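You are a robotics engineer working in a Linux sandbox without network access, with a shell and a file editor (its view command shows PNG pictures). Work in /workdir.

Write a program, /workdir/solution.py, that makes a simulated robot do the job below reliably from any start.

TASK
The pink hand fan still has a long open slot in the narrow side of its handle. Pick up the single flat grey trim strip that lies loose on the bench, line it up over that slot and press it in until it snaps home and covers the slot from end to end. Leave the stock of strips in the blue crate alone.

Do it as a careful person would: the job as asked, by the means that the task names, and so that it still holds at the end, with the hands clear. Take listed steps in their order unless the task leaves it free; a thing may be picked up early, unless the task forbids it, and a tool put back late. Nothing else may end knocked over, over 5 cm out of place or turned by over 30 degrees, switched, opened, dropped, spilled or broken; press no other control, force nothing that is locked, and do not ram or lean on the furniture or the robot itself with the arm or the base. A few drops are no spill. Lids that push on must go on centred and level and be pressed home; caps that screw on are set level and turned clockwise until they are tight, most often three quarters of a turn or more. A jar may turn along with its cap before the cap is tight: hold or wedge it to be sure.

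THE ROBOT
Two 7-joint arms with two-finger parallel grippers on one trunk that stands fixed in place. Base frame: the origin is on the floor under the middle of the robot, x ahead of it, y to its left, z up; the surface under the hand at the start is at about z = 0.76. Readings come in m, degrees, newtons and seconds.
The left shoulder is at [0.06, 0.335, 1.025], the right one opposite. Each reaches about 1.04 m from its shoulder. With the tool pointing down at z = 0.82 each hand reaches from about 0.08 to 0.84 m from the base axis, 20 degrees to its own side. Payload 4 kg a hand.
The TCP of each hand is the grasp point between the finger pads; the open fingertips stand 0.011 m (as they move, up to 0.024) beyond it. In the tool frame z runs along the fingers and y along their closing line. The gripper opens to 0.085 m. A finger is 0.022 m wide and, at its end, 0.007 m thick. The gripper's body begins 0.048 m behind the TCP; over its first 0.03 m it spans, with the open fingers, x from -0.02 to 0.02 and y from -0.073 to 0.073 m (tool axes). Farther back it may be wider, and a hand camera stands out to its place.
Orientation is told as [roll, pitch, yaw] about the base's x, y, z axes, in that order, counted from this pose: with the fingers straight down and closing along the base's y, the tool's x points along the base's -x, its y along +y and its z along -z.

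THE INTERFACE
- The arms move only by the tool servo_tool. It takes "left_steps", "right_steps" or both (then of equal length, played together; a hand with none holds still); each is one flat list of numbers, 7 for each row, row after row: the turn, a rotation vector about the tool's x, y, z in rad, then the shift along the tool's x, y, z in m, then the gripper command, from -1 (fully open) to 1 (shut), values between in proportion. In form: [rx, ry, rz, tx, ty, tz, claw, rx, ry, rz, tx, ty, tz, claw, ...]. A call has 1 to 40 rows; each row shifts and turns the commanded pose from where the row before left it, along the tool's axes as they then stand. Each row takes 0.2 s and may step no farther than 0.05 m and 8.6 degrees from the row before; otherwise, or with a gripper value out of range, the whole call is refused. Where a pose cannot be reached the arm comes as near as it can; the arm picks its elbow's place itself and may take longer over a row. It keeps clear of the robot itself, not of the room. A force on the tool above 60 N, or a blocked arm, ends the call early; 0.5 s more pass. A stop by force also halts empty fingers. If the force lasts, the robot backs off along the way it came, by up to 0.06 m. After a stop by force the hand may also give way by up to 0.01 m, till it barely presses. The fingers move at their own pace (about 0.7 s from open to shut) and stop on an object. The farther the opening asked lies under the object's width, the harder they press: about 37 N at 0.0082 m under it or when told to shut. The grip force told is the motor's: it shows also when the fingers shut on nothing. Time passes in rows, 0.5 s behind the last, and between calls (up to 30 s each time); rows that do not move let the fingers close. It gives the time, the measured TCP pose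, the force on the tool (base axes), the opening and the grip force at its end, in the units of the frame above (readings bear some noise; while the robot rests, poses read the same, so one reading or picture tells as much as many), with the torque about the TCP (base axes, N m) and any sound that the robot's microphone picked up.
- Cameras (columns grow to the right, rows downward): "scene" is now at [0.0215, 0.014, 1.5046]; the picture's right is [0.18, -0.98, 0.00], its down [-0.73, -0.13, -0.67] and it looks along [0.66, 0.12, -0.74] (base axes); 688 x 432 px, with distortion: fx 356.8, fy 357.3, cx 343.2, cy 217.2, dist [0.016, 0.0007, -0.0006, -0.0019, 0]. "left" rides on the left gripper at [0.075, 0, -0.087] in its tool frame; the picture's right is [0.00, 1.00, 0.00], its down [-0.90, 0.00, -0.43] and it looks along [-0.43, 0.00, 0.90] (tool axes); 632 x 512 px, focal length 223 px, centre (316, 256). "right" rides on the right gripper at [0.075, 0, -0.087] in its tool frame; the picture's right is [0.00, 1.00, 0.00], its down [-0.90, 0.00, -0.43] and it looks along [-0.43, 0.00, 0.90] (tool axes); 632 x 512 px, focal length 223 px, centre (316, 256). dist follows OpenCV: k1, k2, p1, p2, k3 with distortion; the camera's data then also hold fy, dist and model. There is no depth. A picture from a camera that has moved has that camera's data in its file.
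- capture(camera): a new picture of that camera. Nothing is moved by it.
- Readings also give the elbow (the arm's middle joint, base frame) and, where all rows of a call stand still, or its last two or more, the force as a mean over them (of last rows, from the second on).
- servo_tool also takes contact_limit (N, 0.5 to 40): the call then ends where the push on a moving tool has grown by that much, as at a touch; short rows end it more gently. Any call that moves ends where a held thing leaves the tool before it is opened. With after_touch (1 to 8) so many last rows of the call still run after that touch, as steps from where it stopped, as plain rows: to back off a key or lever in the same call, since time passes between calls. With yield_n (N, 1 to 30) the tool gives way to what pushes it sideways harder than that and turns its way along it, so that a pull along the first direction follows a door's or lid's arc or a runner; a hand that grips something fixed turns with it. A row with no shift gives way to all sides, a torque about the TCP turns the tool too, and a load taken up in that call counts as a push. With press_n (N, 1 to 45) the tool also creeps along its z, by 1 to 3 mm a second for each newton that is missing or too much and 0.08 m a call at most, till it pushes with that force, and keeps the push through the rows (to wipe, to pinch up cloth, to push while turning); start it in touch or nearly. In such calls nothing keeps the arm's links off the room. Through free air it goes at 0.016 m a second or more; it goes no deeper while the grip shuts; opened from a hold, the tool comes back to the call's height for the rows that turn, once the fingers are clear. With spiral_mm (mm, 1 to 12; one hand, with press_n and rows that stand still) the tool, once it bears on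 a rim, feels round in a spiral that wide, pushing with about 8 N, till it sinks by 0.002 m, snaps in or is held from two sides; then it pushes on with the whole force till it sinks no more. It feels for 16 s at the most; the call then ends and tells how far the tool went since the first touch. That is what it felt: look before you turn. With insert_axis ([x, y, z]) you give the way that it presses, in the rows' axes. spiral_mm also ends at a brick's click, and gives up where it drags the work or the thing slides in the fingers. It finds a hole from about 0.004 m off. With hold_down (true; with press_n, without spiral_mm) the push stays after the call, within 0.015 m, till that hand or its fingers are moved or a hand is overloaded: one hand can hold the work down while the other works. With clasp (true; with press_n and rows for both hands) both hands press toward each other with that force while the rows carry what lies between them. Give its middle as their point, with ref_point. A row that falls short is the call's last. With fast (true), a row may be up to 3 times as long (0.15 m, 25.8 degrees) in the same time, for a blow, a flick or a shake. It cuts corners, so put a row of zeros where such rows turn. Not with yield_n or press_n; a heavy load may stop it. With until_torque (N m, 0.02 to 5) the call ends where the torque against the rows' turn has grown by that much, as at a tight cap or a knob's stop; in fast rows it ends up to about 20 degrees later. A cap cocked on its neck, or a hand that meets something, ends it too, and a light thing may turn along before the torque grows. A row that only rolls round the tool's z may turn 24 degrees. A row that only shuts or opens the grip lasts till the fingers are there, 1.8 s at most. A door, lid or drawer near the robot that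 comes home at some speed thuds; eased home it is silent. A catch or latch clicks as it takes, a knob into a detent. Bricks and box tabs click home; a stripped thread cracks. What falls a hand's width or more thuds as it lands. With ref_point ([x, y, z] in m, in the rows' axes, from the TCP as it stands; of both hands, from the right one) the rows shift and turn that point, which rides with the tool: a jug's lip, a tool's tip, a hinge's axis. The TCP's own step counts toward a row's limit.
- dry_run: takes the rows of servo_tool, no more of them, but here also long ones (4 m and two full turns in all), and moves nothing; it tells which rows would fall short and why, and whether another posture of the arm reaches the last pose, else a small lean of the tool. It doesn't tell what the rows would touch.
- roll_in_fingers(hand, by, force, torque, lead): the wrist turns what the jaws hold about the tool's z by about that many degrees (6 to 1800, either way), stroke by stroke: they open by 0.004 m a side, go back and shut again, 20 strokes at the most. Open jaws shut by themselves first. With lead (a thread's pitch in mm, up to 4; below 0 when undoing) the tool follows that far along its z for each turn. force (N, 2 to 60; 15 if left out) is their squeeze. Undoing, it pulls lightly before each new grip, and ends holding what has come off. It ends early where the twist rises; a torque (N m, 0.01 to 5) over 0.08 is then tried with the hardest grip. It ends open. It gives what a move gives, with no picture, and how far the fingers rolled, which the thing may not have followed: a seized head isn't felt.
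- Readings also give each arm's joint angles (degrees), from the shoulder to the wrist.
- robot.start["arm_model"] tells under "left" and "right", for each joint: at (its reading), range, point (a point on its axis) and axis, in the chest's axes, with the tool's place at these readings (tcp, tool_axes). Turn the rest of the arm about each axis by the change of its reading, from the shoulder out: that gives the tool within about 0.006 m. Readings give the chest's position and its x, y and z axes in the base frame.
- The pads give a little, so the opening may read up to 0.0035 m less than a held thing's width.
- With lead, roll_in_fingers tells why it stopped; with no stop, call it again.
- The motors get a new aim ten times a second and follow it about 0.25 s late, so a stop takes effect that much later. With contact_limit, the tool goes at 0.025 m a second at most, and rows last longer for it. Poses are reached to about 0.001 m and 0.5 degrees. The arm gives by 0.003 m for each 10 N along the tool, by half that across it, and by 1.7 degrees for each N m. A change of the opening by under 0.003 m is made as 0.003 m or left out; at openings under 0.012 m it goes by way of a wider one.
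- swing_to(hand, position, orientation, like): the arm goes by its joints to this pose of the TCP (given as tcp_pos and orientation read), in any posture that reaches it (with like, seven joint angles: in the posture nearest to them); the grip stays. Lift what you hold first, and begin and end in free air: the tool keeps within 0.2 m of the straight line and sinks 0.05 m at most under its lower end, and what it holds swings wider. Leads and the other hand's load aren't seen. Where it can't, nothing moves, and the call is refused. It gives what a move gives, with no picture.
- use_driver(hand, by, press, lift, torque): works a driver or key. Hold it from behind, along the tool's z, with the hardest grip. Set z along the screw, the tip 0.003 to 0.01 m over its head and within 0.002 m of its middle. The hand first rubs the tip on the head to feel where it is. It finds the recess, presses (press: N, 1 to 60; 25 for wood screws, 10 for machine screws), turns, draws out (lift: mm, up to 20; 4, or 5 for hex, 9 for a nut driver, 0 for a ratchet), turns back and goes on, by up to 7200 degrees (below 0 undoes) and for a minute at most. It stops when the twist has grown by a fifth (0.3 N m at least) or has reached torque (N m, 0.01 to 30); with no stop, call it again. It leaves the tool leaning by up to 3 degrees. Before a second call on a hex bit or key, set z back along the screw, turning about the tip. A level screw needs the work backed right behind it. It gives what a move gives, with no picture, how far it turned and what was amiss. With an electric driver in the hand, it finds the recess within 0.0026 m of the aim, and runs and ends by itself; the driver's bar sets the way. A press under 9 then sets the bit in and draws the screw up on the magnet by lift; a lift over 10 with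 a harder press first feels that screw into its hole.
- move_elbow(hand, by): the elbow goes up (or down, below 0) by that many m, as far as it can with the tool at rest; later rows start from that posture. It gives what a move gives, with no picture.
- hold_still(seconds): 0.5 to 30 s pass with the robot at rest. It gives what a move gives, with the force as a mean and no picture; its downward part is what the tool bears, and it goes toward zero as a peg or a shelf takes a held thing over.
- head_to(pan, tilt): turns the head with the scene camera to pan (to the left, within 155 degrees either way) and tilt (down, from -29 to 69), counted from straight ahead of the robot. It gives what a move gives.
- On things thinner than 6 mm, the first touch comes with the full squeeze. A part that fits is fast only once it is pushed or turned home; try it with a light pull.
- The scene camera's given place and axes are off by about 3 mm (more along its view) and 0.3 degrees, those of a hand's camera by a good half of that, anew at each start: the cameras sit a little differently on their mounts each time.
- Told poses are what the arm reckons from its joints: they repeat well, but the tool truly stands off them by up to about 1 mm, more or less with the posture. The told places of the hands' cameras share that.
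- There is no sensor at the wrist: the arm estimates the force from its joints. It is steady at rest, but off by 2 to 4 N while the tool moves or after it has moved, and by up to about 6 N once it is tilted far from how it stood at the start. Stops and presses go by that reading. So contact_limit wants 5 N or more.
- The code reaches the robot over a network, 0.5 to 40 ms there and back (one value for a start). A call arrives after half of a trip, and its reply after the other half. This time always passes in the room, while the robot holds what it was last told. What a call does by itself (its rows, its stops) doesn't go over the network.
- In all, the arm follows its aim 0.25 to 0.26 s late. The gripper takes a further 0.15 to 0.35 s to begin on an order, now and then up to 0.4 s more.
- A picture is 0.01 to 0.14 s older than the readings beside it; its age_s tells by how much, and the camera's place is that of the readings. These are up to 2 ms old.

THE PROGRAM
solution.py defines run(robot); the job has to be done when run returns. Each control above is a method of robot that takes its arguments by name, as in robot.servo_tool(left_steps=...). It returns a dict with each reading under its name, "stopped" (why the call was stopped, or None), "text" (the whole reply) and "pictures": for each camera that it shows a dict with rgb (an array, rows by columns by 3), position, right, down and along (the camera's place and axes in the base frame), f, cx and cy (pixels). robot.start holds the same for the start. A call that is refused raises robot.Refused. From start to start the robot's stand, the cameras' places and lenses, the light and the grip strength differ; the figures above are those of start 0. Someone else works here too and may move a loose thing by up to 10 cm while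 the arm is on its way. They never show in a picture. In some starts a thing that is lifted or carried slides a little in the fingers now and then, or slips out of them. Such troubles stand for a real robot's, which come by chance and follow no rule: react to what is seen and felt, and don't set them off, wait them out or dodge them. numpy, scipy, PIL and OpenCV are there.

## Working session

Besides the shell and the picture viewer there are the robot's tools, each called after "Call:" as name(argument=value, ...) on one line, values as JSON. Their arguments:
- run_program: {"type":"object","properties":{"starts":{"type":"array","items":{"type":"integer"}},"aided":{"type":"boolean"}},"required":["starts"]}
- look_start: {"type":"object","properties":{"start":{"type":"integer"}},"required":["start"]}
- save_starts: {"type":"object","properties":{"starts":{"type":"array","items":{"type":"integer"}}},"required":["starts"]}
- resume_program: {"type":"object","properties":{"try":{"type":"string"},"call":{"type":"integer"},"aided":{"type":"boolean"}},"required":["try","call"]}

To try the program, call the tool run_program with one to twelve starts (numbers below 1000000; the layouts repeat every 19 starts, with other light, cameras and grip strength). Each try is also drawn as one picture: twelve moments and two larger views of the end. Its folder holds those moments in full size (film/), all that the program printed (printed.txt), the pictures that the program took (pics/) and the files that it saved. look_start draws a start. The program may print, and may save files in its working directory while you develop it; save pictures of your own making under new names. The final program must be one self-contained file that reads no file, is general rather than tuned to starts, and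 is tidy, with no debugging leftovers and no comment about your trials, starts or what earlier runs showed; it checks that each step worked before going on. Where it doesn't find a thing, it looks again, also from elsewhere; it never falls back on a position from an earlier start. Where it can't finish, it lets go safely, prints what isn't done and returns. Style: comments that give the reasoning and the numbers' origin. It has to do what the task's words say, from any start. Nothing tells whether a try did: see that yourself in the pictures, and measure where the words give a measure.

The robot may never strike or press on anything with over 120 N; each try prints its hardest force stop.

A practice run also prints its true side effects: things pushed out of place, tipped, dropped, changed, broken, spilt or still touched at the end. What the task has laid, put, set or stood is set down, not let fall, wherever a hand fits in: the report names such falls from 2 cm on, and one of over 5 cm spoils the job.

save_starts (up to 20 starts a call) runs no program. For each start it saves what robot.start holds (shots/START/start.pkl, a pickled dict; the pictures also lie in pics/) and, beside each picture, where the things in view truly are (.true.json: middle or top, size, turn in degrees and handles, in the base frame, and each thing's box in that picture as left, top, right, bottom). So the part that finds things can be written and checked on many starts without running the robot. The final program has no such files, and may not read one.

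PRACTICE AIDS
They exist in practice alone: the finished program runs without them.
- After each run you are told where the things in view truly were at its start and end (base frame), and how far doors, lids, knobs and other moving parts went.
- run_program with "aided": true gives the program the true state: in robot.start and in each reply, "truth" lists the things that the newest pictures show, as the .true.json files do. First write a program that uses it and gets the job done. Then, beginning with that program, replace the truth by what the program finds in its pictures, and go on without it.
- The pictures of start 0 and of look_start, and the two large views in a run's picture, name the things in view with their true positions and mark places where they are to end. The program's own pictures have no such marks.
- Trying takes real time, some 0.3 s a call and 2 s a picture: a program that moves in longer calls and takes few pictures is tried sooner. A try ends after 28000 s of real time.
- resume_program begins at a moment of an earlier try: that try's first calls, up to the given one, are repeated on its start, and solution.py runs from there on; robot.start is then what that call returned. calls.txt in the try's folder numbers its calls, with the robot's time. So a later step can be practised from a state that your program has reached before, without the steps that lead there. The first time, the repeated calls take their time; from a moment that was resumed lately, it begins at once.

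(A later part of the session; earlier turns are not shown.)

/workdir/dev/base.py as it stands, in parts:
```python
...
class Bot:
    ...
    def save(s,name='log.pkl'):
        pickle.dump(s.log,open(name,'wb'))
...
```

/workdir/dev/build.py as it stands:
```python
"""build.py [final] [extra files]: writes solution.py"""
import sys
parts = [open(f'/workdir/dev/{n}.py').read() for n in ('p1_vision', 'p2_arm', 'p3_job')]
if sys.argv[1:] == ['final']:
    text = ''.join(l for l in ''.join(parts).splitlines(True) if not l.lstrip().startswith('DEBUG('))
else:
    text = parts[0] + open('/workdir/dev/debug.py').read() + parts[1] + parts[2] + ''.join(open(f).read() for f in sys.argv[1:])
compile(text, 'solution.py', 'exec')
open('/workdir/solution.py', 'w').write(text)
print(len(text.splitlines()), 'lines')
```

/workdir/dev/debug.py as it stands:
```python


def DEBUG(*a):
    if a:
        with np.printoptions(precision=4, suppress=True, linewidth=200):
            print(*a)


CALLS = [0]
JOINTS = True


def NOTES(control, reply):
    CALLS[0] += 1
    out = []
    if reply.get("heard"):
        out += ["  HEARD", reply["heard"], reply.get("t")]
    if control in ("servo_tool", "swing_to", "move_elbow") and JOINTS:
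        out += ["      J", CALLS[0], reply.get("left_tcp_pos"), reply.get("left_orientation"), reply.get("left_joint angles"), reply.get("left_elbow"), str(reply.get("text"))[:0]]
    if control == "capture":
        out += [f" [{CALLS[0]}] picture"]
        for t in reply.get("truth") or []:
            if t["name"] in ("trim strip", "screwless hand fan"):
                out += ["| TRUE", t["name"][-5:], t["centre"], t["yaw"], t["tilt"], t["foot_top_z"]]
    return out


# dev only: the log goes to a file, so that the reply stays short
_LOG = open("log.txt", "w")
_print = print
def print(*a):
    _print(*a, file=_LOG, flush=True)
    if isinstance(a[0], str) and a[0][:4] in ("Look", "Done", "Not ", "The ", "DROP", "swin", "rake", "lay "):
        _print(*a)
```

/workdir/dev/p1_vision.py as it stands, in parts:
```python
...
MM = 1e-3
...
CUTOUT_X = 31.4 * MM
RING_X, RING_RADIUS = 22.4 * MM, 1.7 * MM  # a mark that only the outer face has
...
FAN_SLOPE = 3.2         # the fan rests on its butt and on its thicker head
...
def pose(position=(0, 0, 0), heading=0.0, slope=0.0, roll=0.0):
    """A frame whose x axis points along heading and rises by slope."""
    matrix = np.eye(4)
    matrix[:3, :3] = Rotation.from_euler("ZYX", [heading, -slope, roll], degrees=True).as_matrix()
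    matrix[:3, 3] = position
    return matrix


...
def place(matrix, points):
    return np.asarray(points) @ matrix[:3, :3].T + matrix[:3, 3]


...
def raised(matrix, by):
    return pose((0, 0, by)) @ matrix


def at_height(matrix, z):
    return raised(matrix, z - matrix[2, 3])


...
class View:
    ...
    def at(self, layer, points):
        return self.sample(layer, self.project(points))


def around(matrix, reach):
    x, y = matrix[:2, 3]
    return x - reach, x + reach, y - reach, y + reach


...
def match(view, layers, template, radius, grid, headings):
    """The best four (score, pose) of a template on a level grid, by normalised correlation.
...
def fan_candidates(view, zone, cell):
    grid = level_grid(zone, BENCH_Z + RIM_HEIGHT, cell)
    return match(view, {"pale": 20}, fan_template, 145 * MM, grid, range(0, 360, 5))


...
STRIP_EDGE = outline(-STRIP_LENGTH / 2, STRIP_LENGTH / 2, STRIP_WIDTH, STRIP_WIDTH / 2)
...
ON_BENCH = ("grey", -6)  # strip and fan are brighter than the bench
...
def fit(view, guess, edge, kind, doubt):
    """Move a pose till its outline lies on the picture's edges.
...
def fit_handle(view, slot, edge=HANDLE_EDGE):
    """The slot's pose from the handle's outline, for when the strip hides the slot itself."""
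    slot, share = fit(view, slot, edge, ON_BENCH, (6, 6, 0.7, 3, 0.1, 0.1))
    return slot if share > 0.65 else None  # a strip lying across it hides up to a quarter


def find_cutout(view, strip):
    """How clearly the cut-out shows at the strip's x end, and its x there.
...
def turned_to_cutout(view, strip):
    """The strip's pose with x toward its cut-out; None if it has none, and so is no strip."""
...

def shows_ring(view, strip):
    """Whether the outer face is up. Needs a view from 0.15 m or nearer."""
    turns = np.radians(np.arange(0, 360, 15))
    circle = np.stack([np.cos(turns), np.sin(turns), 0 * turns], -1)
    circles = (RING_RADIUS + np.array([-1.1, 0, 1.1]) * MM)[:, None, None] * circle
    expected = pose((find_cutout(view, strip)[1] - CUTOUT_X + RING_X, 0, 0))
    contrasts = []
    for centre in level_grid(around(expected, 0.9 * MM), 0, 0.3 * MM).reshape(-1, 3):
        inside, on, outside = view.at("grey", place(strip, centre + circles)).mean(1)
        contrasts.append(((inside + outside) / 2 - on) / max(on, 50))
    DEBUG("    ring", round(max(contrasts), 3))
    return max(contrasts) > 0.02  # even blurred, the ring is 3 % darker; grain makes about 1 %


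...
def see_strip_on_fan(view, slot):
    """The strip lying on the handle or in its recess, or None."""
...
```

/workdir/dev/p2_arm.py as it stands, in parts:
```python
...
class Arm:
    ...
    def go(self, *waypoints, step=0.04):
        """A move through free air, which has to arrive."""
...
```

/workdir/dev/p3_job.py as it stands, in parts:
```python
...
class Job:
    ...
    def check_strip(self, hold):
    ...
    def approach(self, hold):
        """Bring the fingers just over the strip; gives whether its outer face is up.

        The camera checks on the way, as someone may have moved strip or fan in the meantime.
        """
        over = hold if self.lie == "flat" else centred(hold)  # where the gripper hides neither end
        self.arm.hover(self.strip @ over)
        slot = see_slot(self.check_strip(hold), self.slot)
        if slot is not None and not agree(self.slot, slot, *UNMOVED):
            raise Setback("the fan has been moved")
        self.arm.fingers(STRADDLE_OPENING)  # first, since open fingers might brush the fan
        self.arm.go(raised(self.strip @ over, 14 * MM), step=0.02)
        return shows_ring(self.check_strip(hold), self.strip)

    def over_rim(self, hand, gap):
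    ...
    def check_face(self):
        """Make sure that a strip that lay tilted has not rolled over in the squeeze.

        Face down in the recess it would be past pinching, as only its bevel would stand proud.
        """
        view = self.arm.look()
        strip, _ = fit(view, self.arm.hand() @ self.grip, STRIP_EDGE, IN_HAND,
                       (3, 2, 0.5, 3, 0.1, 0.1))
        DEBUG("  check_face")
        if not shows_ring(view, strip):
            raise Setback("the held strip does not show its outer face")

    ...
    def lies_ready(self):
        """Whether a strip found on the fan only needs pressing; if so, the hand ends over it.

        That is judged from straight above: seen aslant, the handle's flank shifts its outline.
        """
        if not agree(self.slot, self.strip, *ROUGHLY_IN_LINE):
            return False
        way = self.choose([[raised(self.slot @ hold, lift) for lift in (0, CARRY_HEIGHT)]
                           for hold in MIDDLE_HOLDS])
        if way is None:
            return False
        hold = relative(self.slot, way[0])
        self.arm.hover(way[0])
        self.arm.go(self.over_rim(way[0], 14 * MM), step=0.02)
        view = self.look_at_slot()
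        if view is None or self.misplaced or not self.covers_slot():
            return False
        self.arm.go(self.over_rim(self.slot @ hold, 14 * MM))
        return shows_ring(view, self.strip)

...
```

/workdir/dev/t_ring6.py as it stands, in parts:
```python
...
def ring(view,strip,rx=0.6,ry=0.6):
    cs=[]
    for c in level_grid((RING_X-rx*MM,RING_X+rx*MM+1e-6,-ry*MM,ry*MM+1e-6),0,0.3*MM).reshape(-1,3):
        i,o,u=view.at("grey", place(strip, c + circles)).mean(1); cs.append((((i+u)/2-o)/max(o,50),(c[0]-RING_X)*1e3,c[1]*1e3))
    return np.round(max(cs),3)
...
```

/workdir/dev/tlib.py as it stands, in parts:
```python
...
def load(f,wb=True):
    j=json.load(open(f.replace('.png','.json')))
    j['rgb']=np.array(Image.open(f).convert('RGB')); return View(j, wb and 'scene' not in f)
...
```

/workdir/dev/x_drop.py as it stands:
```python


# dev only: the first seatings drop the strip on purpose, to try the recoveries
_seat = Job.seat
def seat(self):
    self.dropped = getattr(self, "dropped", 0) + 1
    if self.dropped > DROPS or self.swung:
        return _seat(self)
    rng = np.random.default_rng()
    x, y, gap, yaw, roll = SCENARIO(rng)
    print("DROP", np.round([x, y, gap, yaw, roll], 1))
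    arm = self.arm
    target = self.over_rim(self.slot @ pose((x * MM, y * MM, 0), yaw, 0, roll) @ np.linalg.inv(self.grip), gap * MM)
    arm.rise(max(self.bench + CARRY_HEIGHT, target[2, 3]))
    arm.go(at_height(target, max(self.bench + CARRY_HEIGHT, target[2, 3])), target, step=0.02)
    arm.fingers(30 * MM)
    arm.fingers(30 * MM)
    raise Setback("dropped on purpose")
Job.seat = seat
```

```bash
cd /workdir && cat dev/tlib.py dev/t_ring7.py; python3 - <<'E'
import re,glob,numpy as np
rows=[]
for f in sorted(glob.glob('runs/0[3-7]*/log.txt')):
    L=open(f).read().splitlines(); true=None
    for i,l in enumerate(L):
        if 'picture' in l:
            m=re.search(r'TRUE strip \[(.*?)\] (\S+) (\d+)',l)
            true=(np.array(eval(m[1])),float(m[2]),int(m[3])) if m else None
        m=re.match(r'    ring (\S+)',l)
        if m and true: rows.append((true[2]<90,true[0][2]<0.77,float(m[1]),f[5:-8]))
for up in (0,1):
  for bench in (1,0):
    for new in (0,1):
        r=sorted((x[2],x[3]) for x in rows if x[0]==up and x[1]==bench and (int(x[3][:3])>=56)==new)
        print('up',up,'bench',bench,'new',new,len(r), r[:6] if up else r[-6:])
E
```

```text
import sys, json, glob, pickle, time
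from PIL import Image
exec(open('/workdir/dev/p1_vision.py').read())
VERB=[False]
def DEBUG(*a):
    if VERB[0]:
        with np.printoptions(precision=4, suppress=True, linewidth=200): print(*a)
def load(f,wb=True):
    j=json.load(open(f.replace('.png','.json')))
    j['rgb']=np.array(Image.open(f).convert('RGB')); return View(j, wb and 'scene' not in f)
np.set_printoptions(precision=4, suppress=True, linewidth=200)
exec(open('/workdir/dev/t_cov.py').read().split("if __name__")[0])
vals=[]
def DEBUG(*a):
    if a and a[0]=="    ring": vals.append(a[1])
A=[(load(f),t,s,f) for f,t,s in pickle.load(open('dev/onfanring.pkl','rb'))]
B=[(load(f),up,s,f) for f,up,s in pickle.load(open('/workdir/dev/ringposes.pkl','rb'))]
def val(v,s):
    shows_ring(v,s); return vals[-1]
print('bench up',np.sort([val(v,s) for v,up,s,f in B if up])[:6],sum(up for _,up,_,_ in B))
print('down',np.sort([val(v,s) for v,up,s,f in B if not up])[-6:],sum(not up for _,up,_,_ in B))
for r in sorted((val(v,s),t or -1,f) for v,t,s,f in A)[:25]: print(r)
up 0 bench 1 new 0 43 [(0.008, '041_start36'), (0.009, '039_start17'), (0.011, '044_start31'), (0.012, '039_start15'), (0.012, '039_start18'), (0.017, '041_start32')]
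up 0 bench 1 new 1 33 [(0.009, '069_start6'), (0.01, '057_start18'), (0.01, '067_start11'), (0.01, '067_start11'), (0.012, '069_start2'), (0.02, '069_start10')]
up 0 bench 0 new 0 2 [(0.055, '038_start10'), (0.061, '035_start10')]
up 0 bench 0 new 1 114 [(0.012, '065_start140090'), (0.013, '062_start140090'), (0.013, '066_start140090'), (0.014, '069_start10'), (0.017, '069_start10'), (0.017, '069_start10')]
up 1 bench 1 new 0 101 [(0.025, '041_start36'), (0.032, '039_start18'), (0.034, '039_start18'), (0.035, '039_start18'), (0.035, '039_start18'), (0.036, '039_start18')]
up 1 bench 1 new 1 101 [(0.028, '057_start18'), (0.033, '057_start18'), (0.035, '057_start18'), (0.036, '057_start18'), (0.04, '067_start14'), (0.042, '057_start22')]
up 1 bench 0 new 0 88 [(0.02, '030_start12'), (0.033, '031_start5'), (0.035, '030_start12'), (0.036, '030_start10'), (0.036, '041_start36'), (0.037, '030_start10')]
up 1 bench 0 new 1 89 [(0.032, '067_start14'), (0.037, '067_start14'), (0.039, '061_start50083'), (0.041, '067_start14'), (0.043, '067_start50083'), (0.044, '057_start20')]
```

```bash
cd /workdir && cat > dev/t_ring8.py <<'E'
exec(open('/workdir/dev/tlib.py').read())
import re,os
from multiprocessing import Pool
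cv2.setNumThreads(1)
jobs=[]
for f in sorted(glob.glob('runs/0[3-7]*/log.txt')):
    d=os.path.dirname(f); L=open(f).read().splitlines()
    pics=[p for p in sorted(glob.glob(d+'/pics/*.png')) if not os.path.basename(p).startswith('000')]
    n=sum('] picture' in l for l in L)
    if n!=len(pics): continue
    k=-1; held=False
    for l in L:
        if '] picture' in l:
            k+=1; held=False
            m=re.search(r'TRUE d fan \[(.*?)\] (\S+) .*TRUE strip \[(.*?)\] (\S+) (\d+)',l)
        if 'check_face' in l: held=True
        if l.startswith('    ring') and m and not held:
            jobs.append((pics[k],eval(m[3]),float(m[4]),int(m[5]),eval(m[1]),float(m[2])))
def work(j):
    f,c,yaw,tilt,fc,fy=j
    v=load(f)
    if c[2]<0.77:
        s,share=fit(v,pose((c[0],c[1],0.762),yaw),STRIP_EDGE,ON_BENCH,(8,8,5,4,.3,.3))
    else:
        fan=fan_candidates(v,around(pose(fc),0.2),2*MM)[0][1]
        slot=fit_handle(v,at_height(fan,0.8024)@pose(slope=FAN_SLOPE))
        if slot is None: slot=at_height(fan,0.8024)@pose(slope=FAN_SLOPE)
        s=see_strip_on_fan(v,slot); share=1
    if s is None or share<0.7: return None
    s=turned_to_cutout(v,s)
    return None if s is None else (f,tilt<90,c[2]<0.77,s)
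if __name__=='__main__':
    print(len(jobs))
    with Pool(os.cpu_count()) as p: R=[r for r in p.map(work,jobs,4) if r]
    print(len(R)); pickle.dump(R,open('dev/ring8.pkl','wb'))
E
nproc; time python3 dev/t_ring8.py
```

```text
2
559
552
real	3m43.332s
user	6m42.067s
sys	0m40.799s
```

```bash
cd /workdir && cat > dev/t_ring9.py <<'E'
exec(open('/workdir/dev/tlib.py').read())
R=pickle.load(open('dev/ring8.pkl','rb'))
out=[]
for f,up,bench,s in R:
    v=load(f)
    x0=find_cutout(v,s)[1]-CUTOUT_X+RING_X
    # plan of the strip, 0.2 mm cells, x from -34 to +8 about the ring
    xs,ys=np.meshgrid(np.arange(-260,41)*0.2*MM+x0,np.arange(-35,36)*0.2*MM)
    pts=place(s,np.stack([xs,ys,0*xs],-1))
    out.append((f,up,bench,np.linalg.norm(v.position-s[:3,3]),{k:v.at(k,pts) for k in ('grey','red','blue')}))
pickle.dump(out,open('dev/ring9.pkl','wb'))
E
python3 dev/t_ring9.py; cat > dev/t_ring10.py <<'E'
import pickle,numpy as np,cv2
from PIL import Image
D=pickle.load(open('dev/ring9.pkl','rb'))
u,w=np.meshgrid(*2*[np.arange(-18,19)*0.2])
r=np.hypot(u,w)
def band(c,s=0.25):
    k=np.exp(-0.5*((r-c)/s)**2)/np.maximum(r,0.3); return k/k.sum()
K=((band(0.6,.12)+band(2.8,.12))/2-band(1.7,.12)).astype(np.float32)
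rows=[]
for f,up,bench,d,P in D:
    g=P['grey']; c=cv2.filter2D(g,-1,K); lev=np.maximum(cv2.filter2D(g,-1,band(1.7).astype(np.float32)),50)
    c=c/lev
    s=c[31:40,256:265].max(); ctl=c[31:40,20:225]
    rows.append((up,bench,s,ctl.std(),np.abs(ctl).max(),f,d,lev[35,260]))
for name,fn in (('raw',lambda r:r[2]),('z',lambda r:r[2]/r[3]),('minus2',lambda r:r[2]-2*r[3])):
    print(name)
    for bench in (1,0):
        print('  down',bench,np.round(sorted(fn(r) for r in rows if not r[0] and r[1]==bench)[-8:],3),sum(1 for r in rows if not r[0] and r[1]==bench))
        print('  up  ',bench,np.round(sorted(fn(r) for r in rows if r[0] and r[1]==bench)[:8],3),sum(1 for r in rows if r[0] and r[1]==bench))
idx=sorted(range(len(rows)),key=lambda i:rows[i][2])
sel=[i for i in idx if not rows[i][0]][-12:]+[i for i in idx if rows[i][0]][:12]
T=[]
for i in sel:
    g=D[i][4]['grey']; m=np.median(g[25:45,230:290]); t=np.clip(128+(g-m)*4,0,255).astype(np.uint8)
    t=cv2.resize(t,None,fx=1.5,fy=1.5); r_=rows[i]
    cv2.putText(t,f"{r_[5][5:-9].replace('/pics','')} {int(r_[0])} {r_[2]:.3f} {r_[3]:.4f} {r_[7]:.0f}",(2,12),0,0.45,255,1); T.append(t)
Image.fromarray(np.vstack([np.hstack(T[i:i+3]) for i in range(0,24,3)])).save('dev/v.png')
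E
python3 dev/t_ring10.py
```

```text
raw
  down 1 [0.01  0.01  0.011 0.012 0.012 0.012 0.017 0.018] 76
  up   1 [0.025 0.028 0.032 0.033 0.033 0.034 0.034 0.034] 202
  down 0 [0.008 0.009 0.009 0.011 0.012 0.013 0.017 0.017] 112
  up   0 [0.023 0.034 0.036 0.036 0.039 0.04  0.04  0.041] 162
z
  down 1 [2.582 2.712 2.758 3.409 3.677 3.771 5.209 5.807] 76
  up   1 [4.019 4.03  4.633 5.254 5.871 5.996 6.228 6.404] 202
  down 0 [2.274 2.312 2.334 2.352 2.362 2.563 2.675 2.829] 112
  up   0 [4.261 4.965 5.397 7.365 7.367 7.588 7.934 8.013] 162
minus2
  down 1 [0.002 0.002 0.003 0.004 0.004 0.005 0.008 0.011] 76
  up   1 [0.013 0.017 0.02  0.021 0.022 0.023 0.024 0.025] 202
  down 0 [0.    0.001 0.001 0.001 0.001 0.001 0.001 0.004] 112
  up   0 [0.017 0.021 0.023 0.029 0.029 0.031 0.031 0.032] 162
```

View /workdir/dev/v.png

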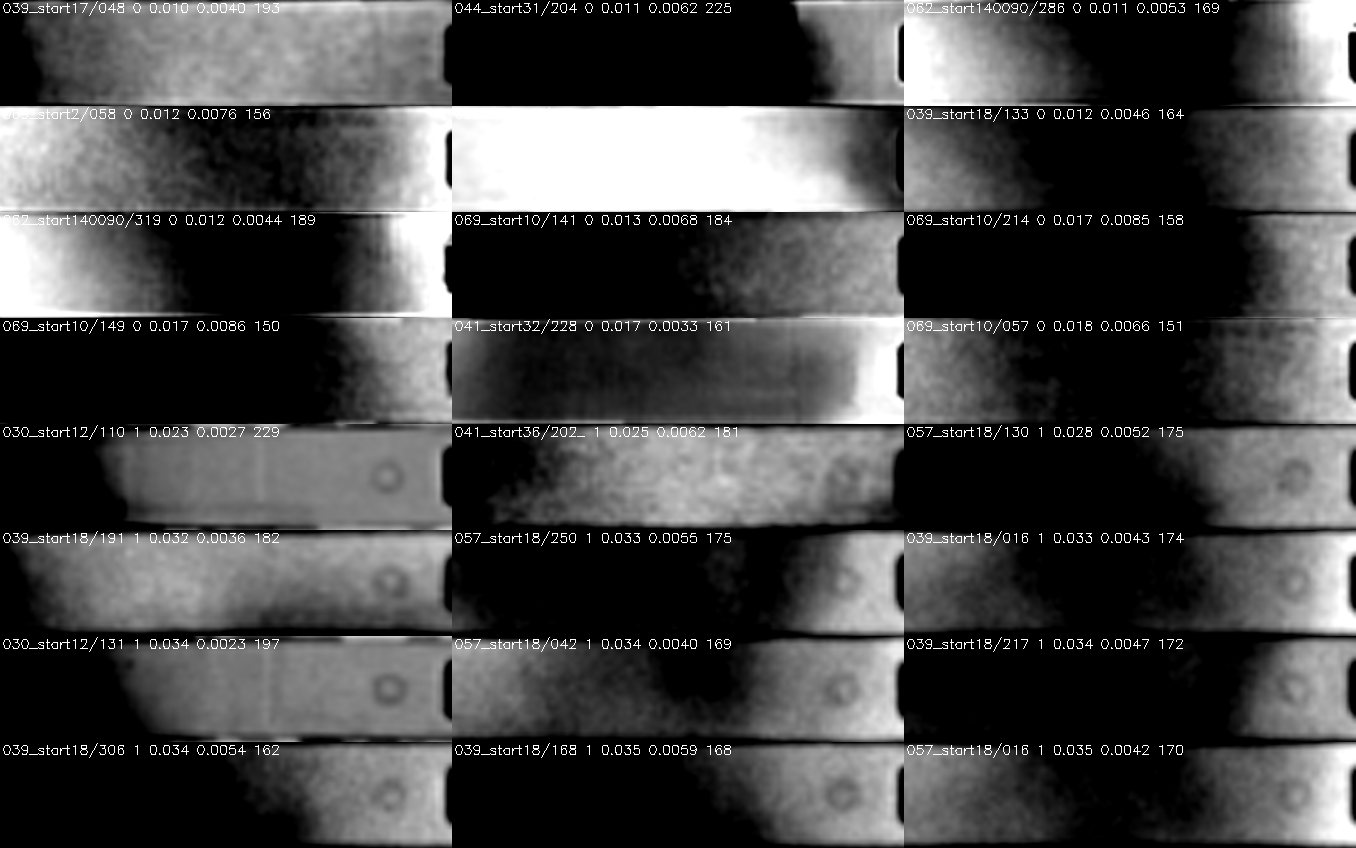

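```bash
cd /workdir && cat > dev/t_ring11.py <<'E'
import pickle,numpy as np,cv2
D=pickle.load(open('dev/ring9.pkl','rb'))
up=np.array([d[1] for d in D])
def kernel(R,sig,order,rad=1.7):
    n=int(R/0.2); u,w=np.meshgrid(*2*[np.arange(-n,n+1)*0.2]); r=np.hypot(u,w); m=r<=R
    A=np.stack([np.exp(-0.5*((r[m]-rad)/sig)**2)]+[u[m]**i*w[m]**j for i in range(order+1) for j in range(order+1-i)],1)
    K=np.zeros(r.shape,np.float32); K[m]=-np.linalg.pinv(A)[0]
    return K
for layer in ('grey',):
 for log in (1,):
  for R in (3.2,3.8,4.4):
    for order in (0,2,4):
        for sig in (0.35,0.5,0.7):
            K=kernel(R,sig,order); S=[];Z=[]
            for f,u_,b,d,P in D:
                g=np.log(np.maximum(P[layer],30)); c=cv2.filter2D(g,-1,K)
                s=c[31:40,256:265].max(); S.append(s)
                hp=cv2.filter2D(g,-1,kernel(1.0,0.3,0,0)) if 0 else None
                Z.append(s/(1.48*np.median(np.abs(c[28:43,25:225]))))
            S=np.array(S);Z=np.array(Z)
            f=lambda X:(np.sort(X[~up])[-3:].round(3),np.sort(X[up])[:3].round(3),round(X[up].min()/X[~up].max(),2))
            print(R,order,sig,*f(S),'|',*f(Z))
E
python3 dev/t_ring11.py
```

```text
3.2 0 0.35 [0.021 0.023 0.027] [0.024 0.03  0.031] 0.87 | [5.752 6.424 7.362] [3.878 4.012 4.407] 0.53
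3.2 0 0.5 [0.024 0.026 0.029] [0.025 0.032 0.033] 0.86 | [5.473 6.494 7.628] [3.784 4.045 4.323] 0.5
3.2 0 0.7 [0.029 0.031 0.034] [0.029 0.038 0.039] 0.84 | [5.281 6.61  7.877] [3.66  4.1   4.114] 0.46
3.2 2 0.35 [0.018 0.018 0.018] [0.023 0.023 0.024] 1.26 | [2.865 3.251 3.973] [3.4   4.013 4.036] 0.86
3.2 2 0.5 [0.019 0.02  0.02 ] [0.026 0.027 0.028] 1.34 | [2.912 3.085 3.84 ] [3.501 3.854 3.981] 0.91
3.2 2 0.7 [0.022 0.023 0.023] [0.032 0.033 0.034] 1.4 | [2.942 2.978 3.734] [3.455 3.613 3.753] 0.93
3.2 4 0.35 [0.016 0.016 0.018] [0.018 0.019 0.019] 1.0 | [3.077 3.895 4.242] [3.374 3.518 3.839] 0.8
3.2 4 0.5 [0.021 0.021 0.024] [0.025 0.025 0.025] 1.02 | [3.255 3.575 4.268] [3.517 3.529 3.737] 0.82
3.2 4 0.7 [0.03  0.031 0.037] [0.036 0.037 0.04 ] 0.99 | [3.193 3.477 4.281] [3.439 3.564 3.585] 0.8
3.8 0 0.35 [0.031 0.033 0.037] [0.026 0.034 0.034] 0.72 | [5.121 6.953 8.353] [2.841 3.279 3.633] 0.34
3.8 0 0.5 [0.033 0.035 0.038] [0.026 0.032 0.033] 0.67 | [5.108 6.956 8.672] [2.551 3.01  3.315] 0.29
3.8 0 0.7 [0.035 0.038 0.041] [0.026 0.03  0.033] 0.62 | [5.153 6.834 9.03 ] [2.331 2.691 2.992] 0.26
3.8 2 0.35 [0.017 0.018 0.019] [0.023 0.024 0.025] 1.18 | [3.043 3.826 4.86 ] [3.835 4.157 4.408] 0.79
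3.8 2 0.5 [0.019 0.02  0.021] [0.026 0.028 0.029] 1.25 | [3.098 3.431 4.605] [3.803 4.166 4.234] 0.83
3.8 2 0.7 [0.022 0.023 0.023] [0.032 0.034 0.034] 1.39 | [2.989 3.027 3.862] [3.503 3.605 3.771] 0.91
3.8 4 0.35 [0.017 0.018 0.019] [0.022 0.024 0.025] 1.17 | [3.013 3.92  4.877] [3.807 4.184 4.466] 0.78
3.8 4 0.5 [0.018 0.02  0.022] [0.026 0.028 0.03 ] 1.18 | [3.15  3.645 5.006] [3.954 4.217 4.357] 0.79
3.8 4 0.7 [0.023 0.024 0.028] [0.033 0.037 0.038] 1.19 | [3.257 3.519 5.093] [4.072 4.243 4.261] 0.8
4.4 0 0.35 [0.036 0.04  0.045] [0.028 0.032 0.033] 0.61 | [5.25  6.79  8.951] [2.146 2.382 3.137] 0.24
4.4 0 0.5 [0.038 0.041 0.046] [0.026 0.029 0.031] 0.57 | [5.214 6.705 9.317] [1.99  2.085 2.644] 0.21
4.4 0 0.7 [0.038 0.041 0.048] [0.024 0.024 0.027] 0.5 | [5.103 6.721 9.36 ] [1.713 1.75  2.073] 0.18
4.4 2 0.35 [0.017 0.018 0.023] [0.023 0.028 0.032] 1.02 | [3.884 4.621 5.946] [4.48  4.623 4.743] 0.75
4.4 2 0.5 [0.018 0.019 0.025] [0.026 0.033 0.036] 1.04 | [3.803 4.287 5.921] [4.483 4.655 4.878] 0.76
4.4 2 0.7 [0.021 0.023 0.027] [0.031 0.039 0.043] 1.12 | [3.787 3.932 5.809] [4.144 4.606 4.82 ] 0.71
4.4 4 0.35 [0.018 0.018 0.019] [0.023 0.025 0.027] 1.2 | [3.08  3.653 4.946] [3.838 4.276 4.374] 0.78
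4.4 4 0.5 [0.018 0.02  0.021] [0.026 0.029 0.031] 1.24 | [3.103 3.476 4.929] [4.    4.039 4.454] 0.81
4.4 4 0.7 [0.02  0.023 0.024] [0.031 0.035 0.037] 1.3 | [3.012 3.313 4.658] [3.705 3.885 4.162] 0.8
```

```bash
cd /workdir && python3 - <<'E'
p='dev/p1_vision.py'
t=open(p).read()
t=t.replace('''def shows_ring(view, strip):
    """Whether the outer face is up. Needs a view from 0.15 m or nearer."""
''','''def ring_evidence(view, strip):
    """Above 0 if the ring shows, and so the outer face is up. Needs a view from within 0.15 m."""
''')
t=t.replace("    return max(contrasts) > 0.02  # even","    return max(contrasts) - 0.02  # even")
open(p,'w').write(t)
p='dev/p3_job.py'
t=open(p).read()
t=t.replace('''        self.arm.go(raised(self.strip @ over, 14 * MM), step=0.02)
        return shows_ring(self.check_strip(hold), self.strip)
''','''        # Face down in the recess, a strip shows the fingers only its bevel and cannot be got out.
        # So views are added, each with other grain, till there is no doubt about the ring.
        evidence = 0
        for shift in (0, 2, -2, 4, -4):
            self.arm.go(raised(self.strip @ pose((shift * MM, 0, 0)) @ over, 14 * MM), step=0.02)
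            evidence += ring_evidence(self.check_strip(hold), self.strip)
            if abs(evidence) > 0.015:  # three times the scatter of a grainy camera
                break
        return evidence > 0
''')
t=t.replace('''        """Make sure that a strip that lay tilted has not rolled over in the squeeze.

        Face down in the recess it would be past pinching, as only its bevel would stand proud.
        """
''','''        """Make sure that a strip that lay tilted has not rolled over in the squeeze."""
''')
t=t.replace("if not shows_ring(view, strip):","if ring_evidence(view, strip) < 0:")
t=t.replace("return shows_ring(view, self.strip)","return ring_evidence(view, self.strip) > 0")
open(p,'w').write(t)
E
grep -n "shows_ring" dev/p?_*.py | grep -v draft; python3 dev/build.py; sed -n 36,46p runs/069_start10/calls.txt
```

```text
1194 lines
36 67.0 s servo_tool
37 70.5 s servo_tool
38 70.5 s capture
39 73.1 s servo_tool
40 73.1 s capture
41 75.7 s servo_tool
42 75.7 s capture
43 79.0 s servo_tool
44 80.1 s servo_tool
45 80.1 s capture
46 81.5 s servo_tool
```

Call:
resume_program(try="069_start10", call=36, aided=true)

```text
start 10: the program ran to its end; ended at 210 s after 82 calls; force stops 0; side effects: none; picture: runs/070_start10/film.png
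truly, at the start (base frame, m): screwless hand fan middle [0.713, -0.079, 0.783], turned -18.0 degrees; trim strip middle [0.62, 0.05, 0.761], turned -90.0 degrees
truly, at the end (base frame, m): screwless hand fan middle [0.732, -0.041, 0.783], turned -39.0 degrees; driver bit middle [0.653, -0.511, 0.777], turned to -0.0 degrees (shut 0.0, open 360.0); small screw middle [0.658, -0.357, 0.761], turned 30.0 degrees
truly, parts that move: driver bit turns from 0 (shut) to 360 (open) degrees: -0 at the start, -0 to -0 on the way, -0 at the end; fan head turns from 0 (shut) to 80 (open) degrees: 0 at the start, 0 to 0.8 on the way, 0.8 at the end
lay down True [0.51   0.09   0.7696]
Done: the strip has snapped home and covers the slot.
```

```bash
cd /workdir && grep ring runs/070_start10/log.txt; cat dev/s_butt.py; cat > dev/s_all.py <<'E'

DROPS = 2
def SCENARIO(rng):
    k = rng.integers(4)
    if k == 0:
        return rng.uniform(-25, 12), rng.choice([-1, 1]) * rng.uniform(5, 20), rng.uniform(6, 12), rng.uniform(-25, 25), rng.uniform(-8, 8)
    if k == 1:
        return rng.uniform(-14, 14), rng.uniform(-3, 3), rng.uniform(3, 8), rng.normal(0, 3), rng.uniform(-4, 4)
    return rng.uniform(-120, -45), rng.uniform(-12, 12), rng.uniform(8, 22), rng.normal(0, 8), rng.uniform(-15, 15)
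E
python3 dev/build.py dev/x_drop.py dev/s_all.py
```

```text
    ring 0.015
    ring 0.009
    ring 0.007
    ring 0.011
    ring 0.072
DROPS = 3
def SCENARIO(rng):
    return rng.uniform(-85, -40), rng.uniform(-4, 4), rng.uniform(7, 10), rng.normal(0, 3), rng.uniform(-10, 10)
1222 lines
```

Call:
run_program(starts=[10,18,36,32,14,20,22,12,2,31,17,15], aided=true)

```text
start 10: the program ran to its end; ended at 202 s after 124 calls; force stops 0; side effects: none; picture: runs/071_start10/film.png
truly, at the start (base frame, m): screwless hand fan middle [0.713, -0.079, 0.783], turned -18.0 degrees; trim strip middle [0.62, 0.05, 0.761], turned -90.0 degrees
truly, at the end (base frame, m): screwless hand fan middle [0.713, -0.078, 0.783], turned -18.0 degrees; driver bit middle [0.653, -0.511, 0.777], turned to -0.0 degrees (shut 0.0, open 360.0)
truly, parts that move: driver bit turns from 0 (shut) to 360 (open) degrees: -0 at the start, -0 to -0 on the way, -0 at the end; fan head turns from 0 (shut) to 80 (open) degrees: 0 at the start, 0 to 0 on the way, 0 at the end; fan button slides from 0 (shut) to 1 (open) mm: -0 at the start, -0 to -0 on the way, -0 at the end
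DROP [-1.1 -2.2  5.   3.1  1.4]
Looking again: dropped on purpose
DROP [-83.3  -4.3  12.8  -4.9  13.2]
Looking again: dropped on purpose
lay down True [0.51   0.09   0.7697]
Done: the strip has snapped home and covers the slot.

start 18: the program ran to its end; ended at 254 s after 146 calls; force stops 0; side effects: none; picture: runs/071_start18/film.png
truly, at the start (base frame, m): screwless hand fan middle [0.763, -0.079, 0.783], turned -18.0 degrees; trim strip middle [0.67, 0.05, 0.761], turned -90.0 degrees; charging cable middle [0.764, -0.17, 0.763]; red work block middle [0.8, -0.3, 0.775], turned -88.0 degrees
truly, at the end (base frame, m): screwless hand fan middle [0.763, -0.078, 0.783], turned -18.0 degrees; driver bit middle [0.703, -0.511, 0.777], turned to -0.0 degrees (shut 0.0, open 360.0)
truly, parts that move: driver bit turns from 0 (shut) to 360 (open) degrees: -0 at the start, -0 to -0 on the way, -0 at the end; fan head turns from 0 (shut) to 80 (open) degrees: 0 at the start, 0 to 0 on the way, -0 at the end; fan button slides from 0 (shut) to 1 (open) mm: -0 at the start, -0 to -0 on the way, -0 at the end; fan impeller turns from 0 (shut) to 360 (open) degrees: -0 at the start, -0 to -0 on the way, -0 at the end
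DROP [ -1.  -19.6   8.7   0.3   6.8]
Looking again: stopped in row 17 (left hand): the held thing left the tool; the commanded pose is now the measured one
lay down True [ 0.55   -0.19    0.7699]
DROP [-7.6  2.4  3.7  1.8  3.1]
Looking again: stopped in row 8 (right hand): the held thing left the tool; the commanded pose is now the measured one
lay down True [ 0.55   -0.09    0.7697]
Done: the strip has snapped home and covers the slot.

start 36: the program ran to its end; ended at 237 s after 127 calls; force stops 0; side effects: none; picture: runs/071_start36/film.png
truly, at the start (base frame, m): screwless hand fan middle [0.763, -0.079, 0.783], turned -18.0 degrees; trim strip middle [0.67, 0.05, 0.761], turned -90.0 degrees; driver bit middle [0.703, -0.511, 0.777], turned to -0.0 degrees (shut 0.0, open 360.0); red work block middle [0.8, -0.3, 0.775], turned -88.0 degrees; small screwdriver middle [0.841, -0.375, 0.764], turned -78.0 degrees; charging cable middle [0.764, -0.17, 0.763]; charging plug middle [0.86, -0.171, 0.765], turned -91.0 degrees; fan head middle [0.847, -0.106, 0.788], turned to 0.0 degrees (shut 0.0, open 80.0); electric screwdriver middle [0.714, -0.648, 0.779], turned -85.0 degrees; start lever middle [0.743, -0.647, 0.779], turned to -0.0 degrees (shut 0.0, open 6.0)
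truly, at the end (base frame, m): screwless hand fan middle [0.783, -0.042, 0.783], turned -40.0 degrees; driver bit middle [0.703, -0.511, 0.777], turned to -0.0 degrees (shut 0.0, open 360.0); small screw middle [0.708, -0.357, 0.761], turned 30.0 degrees
truly, parts that move: driver bit turns from 0 (shut) to 360 (open) degrees: -0 at the start, -0 to -0 on the way, -0 at the end; fan head turns from 0 (shut) to 80 (open) degrees: 0 at the start, 0 to 0.2 on the way, -0 at the end; start lever turns from 0 (shut) to 6 (open) degrees: -0 at the start, -0 to -0 on the way, -0 at the end; fan button slides from 0 (shut) to 1 (open) mm: -0 at the start, -0 to -0 on the way, -0 at the end
DROP [-45.7   1.4   8.6 -10.9 -10. ]
Looking again: dropped on purpose
lay down False [0.57   0.09   0.7699]
DROP [ 10.1 -19.7  10.7 -15.2  -2.3]
Looking again: dropped on purpose
swing -21.0
Done: the strip has snapped home and covers the slot.

start 32: the program ran to its end; ended at 352 s after 202 calls; force stops 0; side effects: none; picture: runs/071_start32/film.png
truly, at the start (base frame, m): screwless hand fan middle [0.713, -0.079, 0.783], turned -18.0 degrees; trim strip middle [0.62, 0.05, 0.761], turned -90.0 degrees; charging cable middle [0.714, -0.17, 0.763]; red work block middle [0.75, -0.3, 0.775], turned -88.0 degrees; fan head middle [0.797, -0.106, 0.788], turned to 0.0 degrees (shut 0.0, open 80.0); charging plug middle [0.81, -0.171, 0.765], turned -91.0 degrees; driver bit middle [0.653, -0.511, 0.777], turned to -0.0 degrees (shut 0.0, open 360.0)
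truly, at the end (base frame, m): screwless hand fan middle [0.732, -0.041, 0.783], turned -39.0 degrees; driver bit middle [0.653, -0.511, 0.777], turned to -0.0 degrees (shut 0.0, open 360.0); electric screwdriver middle [0.664, -0.648, 0.779], turned -85.0 degrees
truly, parts that move: fan head turns from 0 (shut) to 80 (open) degrees: 0 at the start, 0 to 0.1 on the way, 0.1 at the end; driver bit turns from 0 (shut) to 360 (open) degrees: -0 at the start, -0 to -0 on the way, -0 at the end; fan button slides from 0 (shut) to 1 (open) mm: -0 at the start, -0 to -0 on the way, -0 at the end
DROP [-117.3   -6.3   11.5    1.6   13.8]
Looking again: stopped in row 3 (left hand): the held thing left the tool; the commanded pose is now the measured one
rake [ 0.     -0.022  -0.0142] [-92.1485  32.       0.    ]
lay down True [0.53   0.09   0.7702]
DROP [10.6 -0.1  5.   1.9 -3.4]
Looking again: dropped on purpose
Looking again: the strip is not made out on the slot
swing -21.0
rake [ 0.     -0.022  -0.0141] [26.3782 32.      0.    ]
Done: the strip has snapped home and covers the slot.

start 14: the program ran to its end; ended at 176 s after 102 calls; force stops 0; side effects: none; picture: runs/071_start14/film.png
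truly, at the start (base frame, m): screwless hand fan middle [0.763, -0.078, 0.783], turned -18.0 degrees; trim strip middle [0.67, 0.05, 0.761], turned -90.0 degrees; charging cable middle [0.764, -0.17, 0.763]; red work block middle [0.8, -0.3, 0.775], turned -87.0 degrees; small screwdriver middle [0.841, -0.374, 0.764], turned -78.0 degrees
truly, at the end (base frame, m): screwless hand fan middle [0.758, -0.117, 0.783], turned 3.0 degrees; driver bit middle [0.703, -0.511, 0.777], turned to -0.0 degrees (shut 0.0, open 360.0); small screw middle [0.708, -0.357, 0.761], turned 30.0 degrees
truly, parts that move: fan head turns from 0 (shut) to 80 (open) degrees: 0 at the start, 0 to 1.2 on the way, 1.2 at the end; fan button slides from 0 (shut) to 1 (open) mm: -0 at the start, -0 to -0 on the way, -0 at the end; driver bit turns from 0 (shut) to 360 (open) degrees: -0 at the start, -0 to -0 on the way, -0 at the end
DROP [-120.     9.8   15.   -14.1    0. ]
Looking again: dropped on purpose
DROP [-50.6   6.2  18.5  -0.7  11.3]
Looking again: dropped on purpose
swing 21.0
Done: the strip has snapped home and covers the slot.

start 20: the program ran to its end; ended at 139 s after 91 calls; force stops 0; side effects: none; picture: runs/071_start20/film.png
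truly, at the start (base frame, m): screwless hand fan middle [0.713, -0.079, 0.783], turned -18.0 degrees; trim strip middle [0.62, 0.05, 0.761], turned -90.0 degrees; charging cable middle [0.714, -0.17, 0.763]; red work block middle [0.75, -0.3, 0.775], turned -88.0 degrees; driver bit middle [0.653, -0.511, 0.777], turned to -0.0 degrees (shut 0.0, open 360.0); small screwdriver middle [0.791, -0.375, 0.764], turned -78.0 degrees; fan head middle [0.797, -0.106, 0.788], turned to 0.0 degrees (shut 0.0, open 80.0); charging plug middle [0.81, -0.171, 0.765], turned -91.0 degrees
truly, at the end (base frame, m): screwless hand fan middle [0.713, -0.079, 0.783], turned -18.0 degrees; driver bit middle [0.653, -0.511, 0.777], turned to -0.0 degrees (shut 0.0, open 360.0); small screw middle [0.658, -0.357, 0.761], turned 30.0 degrees
truly, parts that move: driver bit turns from 0 (shut) to 360 (open) degrees: -0 at the start, -0 to -0 on the way, -0 at the end; fan head turns from 0 (shut) to 80 (open) degrees: 0 at the start, 0 to 0 on the way, 0 at the end; fan button slides from 0 (shut) to 1 (open) mm: -0 at the start, -0 to -0 on the way, -0 at the end
DROP [-19.   -8.4  11.7   1.   -2.8]
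Looking again: dropped on purpose
DROP [-97.9  10.8   9.9   7.7   7.2]
Looking again: dropped on purpose
Done: the strip has snapped home and covers the slot.

start 22: the program ran to its end; ended at 147 s after 88 calls; force stops 0; side effects: none; picture: runs/071_start22/film.png
truly, at the start (base frame, m): screwless hand fan middle [0.813, -0.078, 0.783], turned -18.0 degrees; trim strip middle [0.72, 0.05, 0.761], turned -90.0 degrees; charging cable middle [0.814, -0.17, 0.763]; red work block middle [0.85, -0.3, 0.775], turned -87.0 degrees; small screwdriver middle [0.891, -0.374, 0.764], turned -78.0 degrees
truly, at the end (base frame, m): screwless hand fan middle [0.813, -0.079, 0.783], turned -18.0 degrees
truly, parts that move: fan head turns from 0 (shut) to 80 (open) degrees: 0 at the start, 0 to 0 on the way, 0 at the end; fan button slides from 0 (shut) to 1 (open) mm: -0 at the start, -0 to -0 on the way, -0 at the end
DROP [-100.3    0.    18.5   -6.5    4.5]
Looking again: dropped on purpose
DROP [-110.6   -0.3   20.3   -4.5    4. ]
Looking again: dropped on purpose
Done: the strip has snapped home and covers the slot.

start 12: the program ran to its end; ended at 138 s after 82 calls; force stops 0; side effects: none; picture: runs/071_start12/film.png
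truly, at the start (base frame, m): screwless hand fan middle [0.813, -0.079, 0.783], turned -18.0 degrees; trim strip middle [0.72, 0.05, 0.761], turned -90.0 degrees; charging cable middle [0.814, -0.17, 0.763]
truly, at the end (base frame, m): screwless hand fan middle [0.809, -0.115, 0.783], turned 3.0 degrees
truly, parts that move: fan head turns from 0 (shut) to 80 (open) degrees: 0 at the start, 0 to 0.7 on the way, 0.7 at the end; fan button slides from 0 (shut) to 1 (open) mm: -0 at the start, -0 to -0 on the way, -0 at the end; driver bit turns from 0 (shut) to 360 (open) degrees: -0 at the start, -0 to -0 on the way, -0 at the end
DROP [  0.9  19.7   9.5 -15.3   0.9]
Looking again: dropped on purpose
swing 21.0
Done: the strip has snapped home and covers the slot.

start 2: the program ran to its end; ended at 199 s after 108 calls; force stops 0; side effects: none; picture: runs/071_start2/film.png
truly, at the start (base frame, m): screwless hand fan middle [0.763, -0.079, 0.783], turned -18.0 degrees; charging cable middle [0.764, -0.17, 0.763]; trim strip middle [0.67, 0.05, 0.761], turned -90.0 degrees; red work block middle [0.8, -0.3, 0.775], turned -88.0 degrees; fan head middle [0.847, -0.106, 0.788], turned to 0.0 degrees (shut 0.0, open 80.0); charging plug middle [0.86, -0.171, 0.765], turned -91.0 degrees; driver bit middle [0.703, -0.511, 0.777], turned to -0.0 degrees (shut 0.0, open 360.0)
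truly, at the end (base frame, m): screwless hand fan middle [0.759, -0.116, 0.783], turned 3.0 degrees; driver bit middle [0.703, -0.511, 0.777], turned to -0.0 degrees (shut 0.0, open 360.0)
truly, parts that move: fan head turns from 0 (shut) to 80 (open) degrees: 0 at the start, 0 to 2.1 on the way, 2.1 at the end; driver bit turns from 0 (shut) to 360 (open) degrees: -0 at the start, -0 to -0 on the way, -0 at the end; fan button slides from 0 (shut) to 1 (open) mm: -0 at the start, -0 to -0 on the way, -0 at the end
DROP [ -0.3  17.3   8.4 -13.7  -2.7]
Looking again: dropped on purpose
swing 21.0
lay down True [ 0.55   -0.15    0.7702]
Done: the strip has snapped home and covers the slot.

start 31: the program ran to its end; ended at 269 s after 146 calls; force stops 0; side effects: none; picture: runs/071_start31/film.png
truly, at the start (base frame, m): screwless hand fan middle [0.813, -0.079, 0.783], turned -18.0 degrees; trim strip middle [0.72, 0.05, 0.761], turned -90.0 degrees
truly, at the end (base frame, m): screwless hand fan middle [0.813, -0.079, 0.783], turned -18.0 degrees
truly, parts that move: fan head turns from 0 (shut) to 80 (open) degrees: 0 at the start, 0 to 0 on the way, 0 at the end; fan button slides from 0 (shut) to 1 (open) mm: -0 at the start, -0 to -0 on the way, -0 at the end; driver bit turns from 0 (shut) to 360 (open) degrees: -0 at the start, -0 to -0 on the way, -0 at the end
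DROP [-45.6   6.1  12.1 -18.4 -13.9]
Looking again: dropped on purpose
rake [ 0.03   -0.022  -0.0156] [-33.7086  32.       0.    ]
lay down False [0.61  0.09  0.769]
DROP [-106.1    4.3   20.7  -19.7   -6.7]
Looking again: dropped on purpose
Looking again: the fingers felt nothing where they should have touched
Done: the strip has snapped home and covers the slot.

start 17: the program ran to its end; ended at 373 s after 216 calls; force stops 0; side effects: none; picture: runs/071_start17/film.png
truly, at the start (base frame, m): screwless hand fan middle [0.763, -0.078, 0.783], turned -18.0 degrees; trim strip middle [0.67, 0.05, 0.761], turned -90.0 degrees
truly, at the end (base frame, m): screwless hand fan middle [0.763, -0.079, 0.783], turned -18.0 degrees; driver bit middle [0.703, -0.511, 0.777], turned to -0.0 degrees (shut 0.0, open 360.0); small screw middle [0.708, -0.357, 0.761], turned 30.0 degrees
truly, parts that move: driver bit turns from 0 (shut) to 360 (open) degrees: -0 at the start, -0 to -0 on the way, -0 at the end; fan head turns from 0 (shut) to 80 (open) degrees: 0 at the start, 0 to 0 on the way, 0 at the end; fan button slides from 0 (shut) to 1 (open) mm: -0 at the start, -0 to -0 on the way, -0 at the end
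DROP [-110.4   10.8    8.2   14.9   -5.8]
Looking again: stopped in row 8 (left hand): the held thing left the tool; the commanded pose is now the measured one
DROP [-67.3  11.5  10.3  -8.9   2.4]
Looking again: dropped on purpose
lay down False [0.57   0.09   0.7703]
Looking again: stopped in row 3 (left hand): the held thing left the tool; the commanded pose is now the measured one
lay down True [0.57   0.09   0.7699]
Looking again: stopped in row 5 (left hand): the held thing left the tool; the commanded pose is now the measured one
lay down True [0.57   0.09   0.7699]
Done: the strip has snapped home and covers the slot.

start 15: the program ran to its end; ended at 148 s after 90 calls; force stops 0; side effects: none; picture: runs/071_start15/film.png
truly, at the start (base frame, m): screwless hand fan middle [0.763, -0.078, 0.783], turned -18.0 degrees; trim strip middle [0.67, 0.05, 0.761], turned -90.0 degrees
truly, at the end (base frame, m): screwless hand fan middle [0.763, -0.078, 0.783], turned -18.0 degrees; driver bit middle [0.703, -0.511, 0.777], turned to -0.0 degrees (shut 0.0, open 360.0)
truly, parts that move: driver bit turns from 0 (shut) to 360 (open) degrees: -0 at the start, -0 to -0 on the way, -0 at the end; fan head turns from 0 (shut) to 80 (open) degrees: 0 at the start, 0 to 0 on the way, 0 at the end; fan button slides from 0 (shut) to 1 (open) mm: -0 at the start, -0 to -0 on the way, -0 at the end
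DROP [-78.7   7.4  10.   -2.1  -3. ]
Looking again: stopped in row 3 (left hand): the held thing left the tool; the commanded pose is now the measured one
DROP [-114.8    5.3   21.1   -7.     2. ]
Looking again: dropped on purpose
Done: the strip has snapped home and covers the slot.
```

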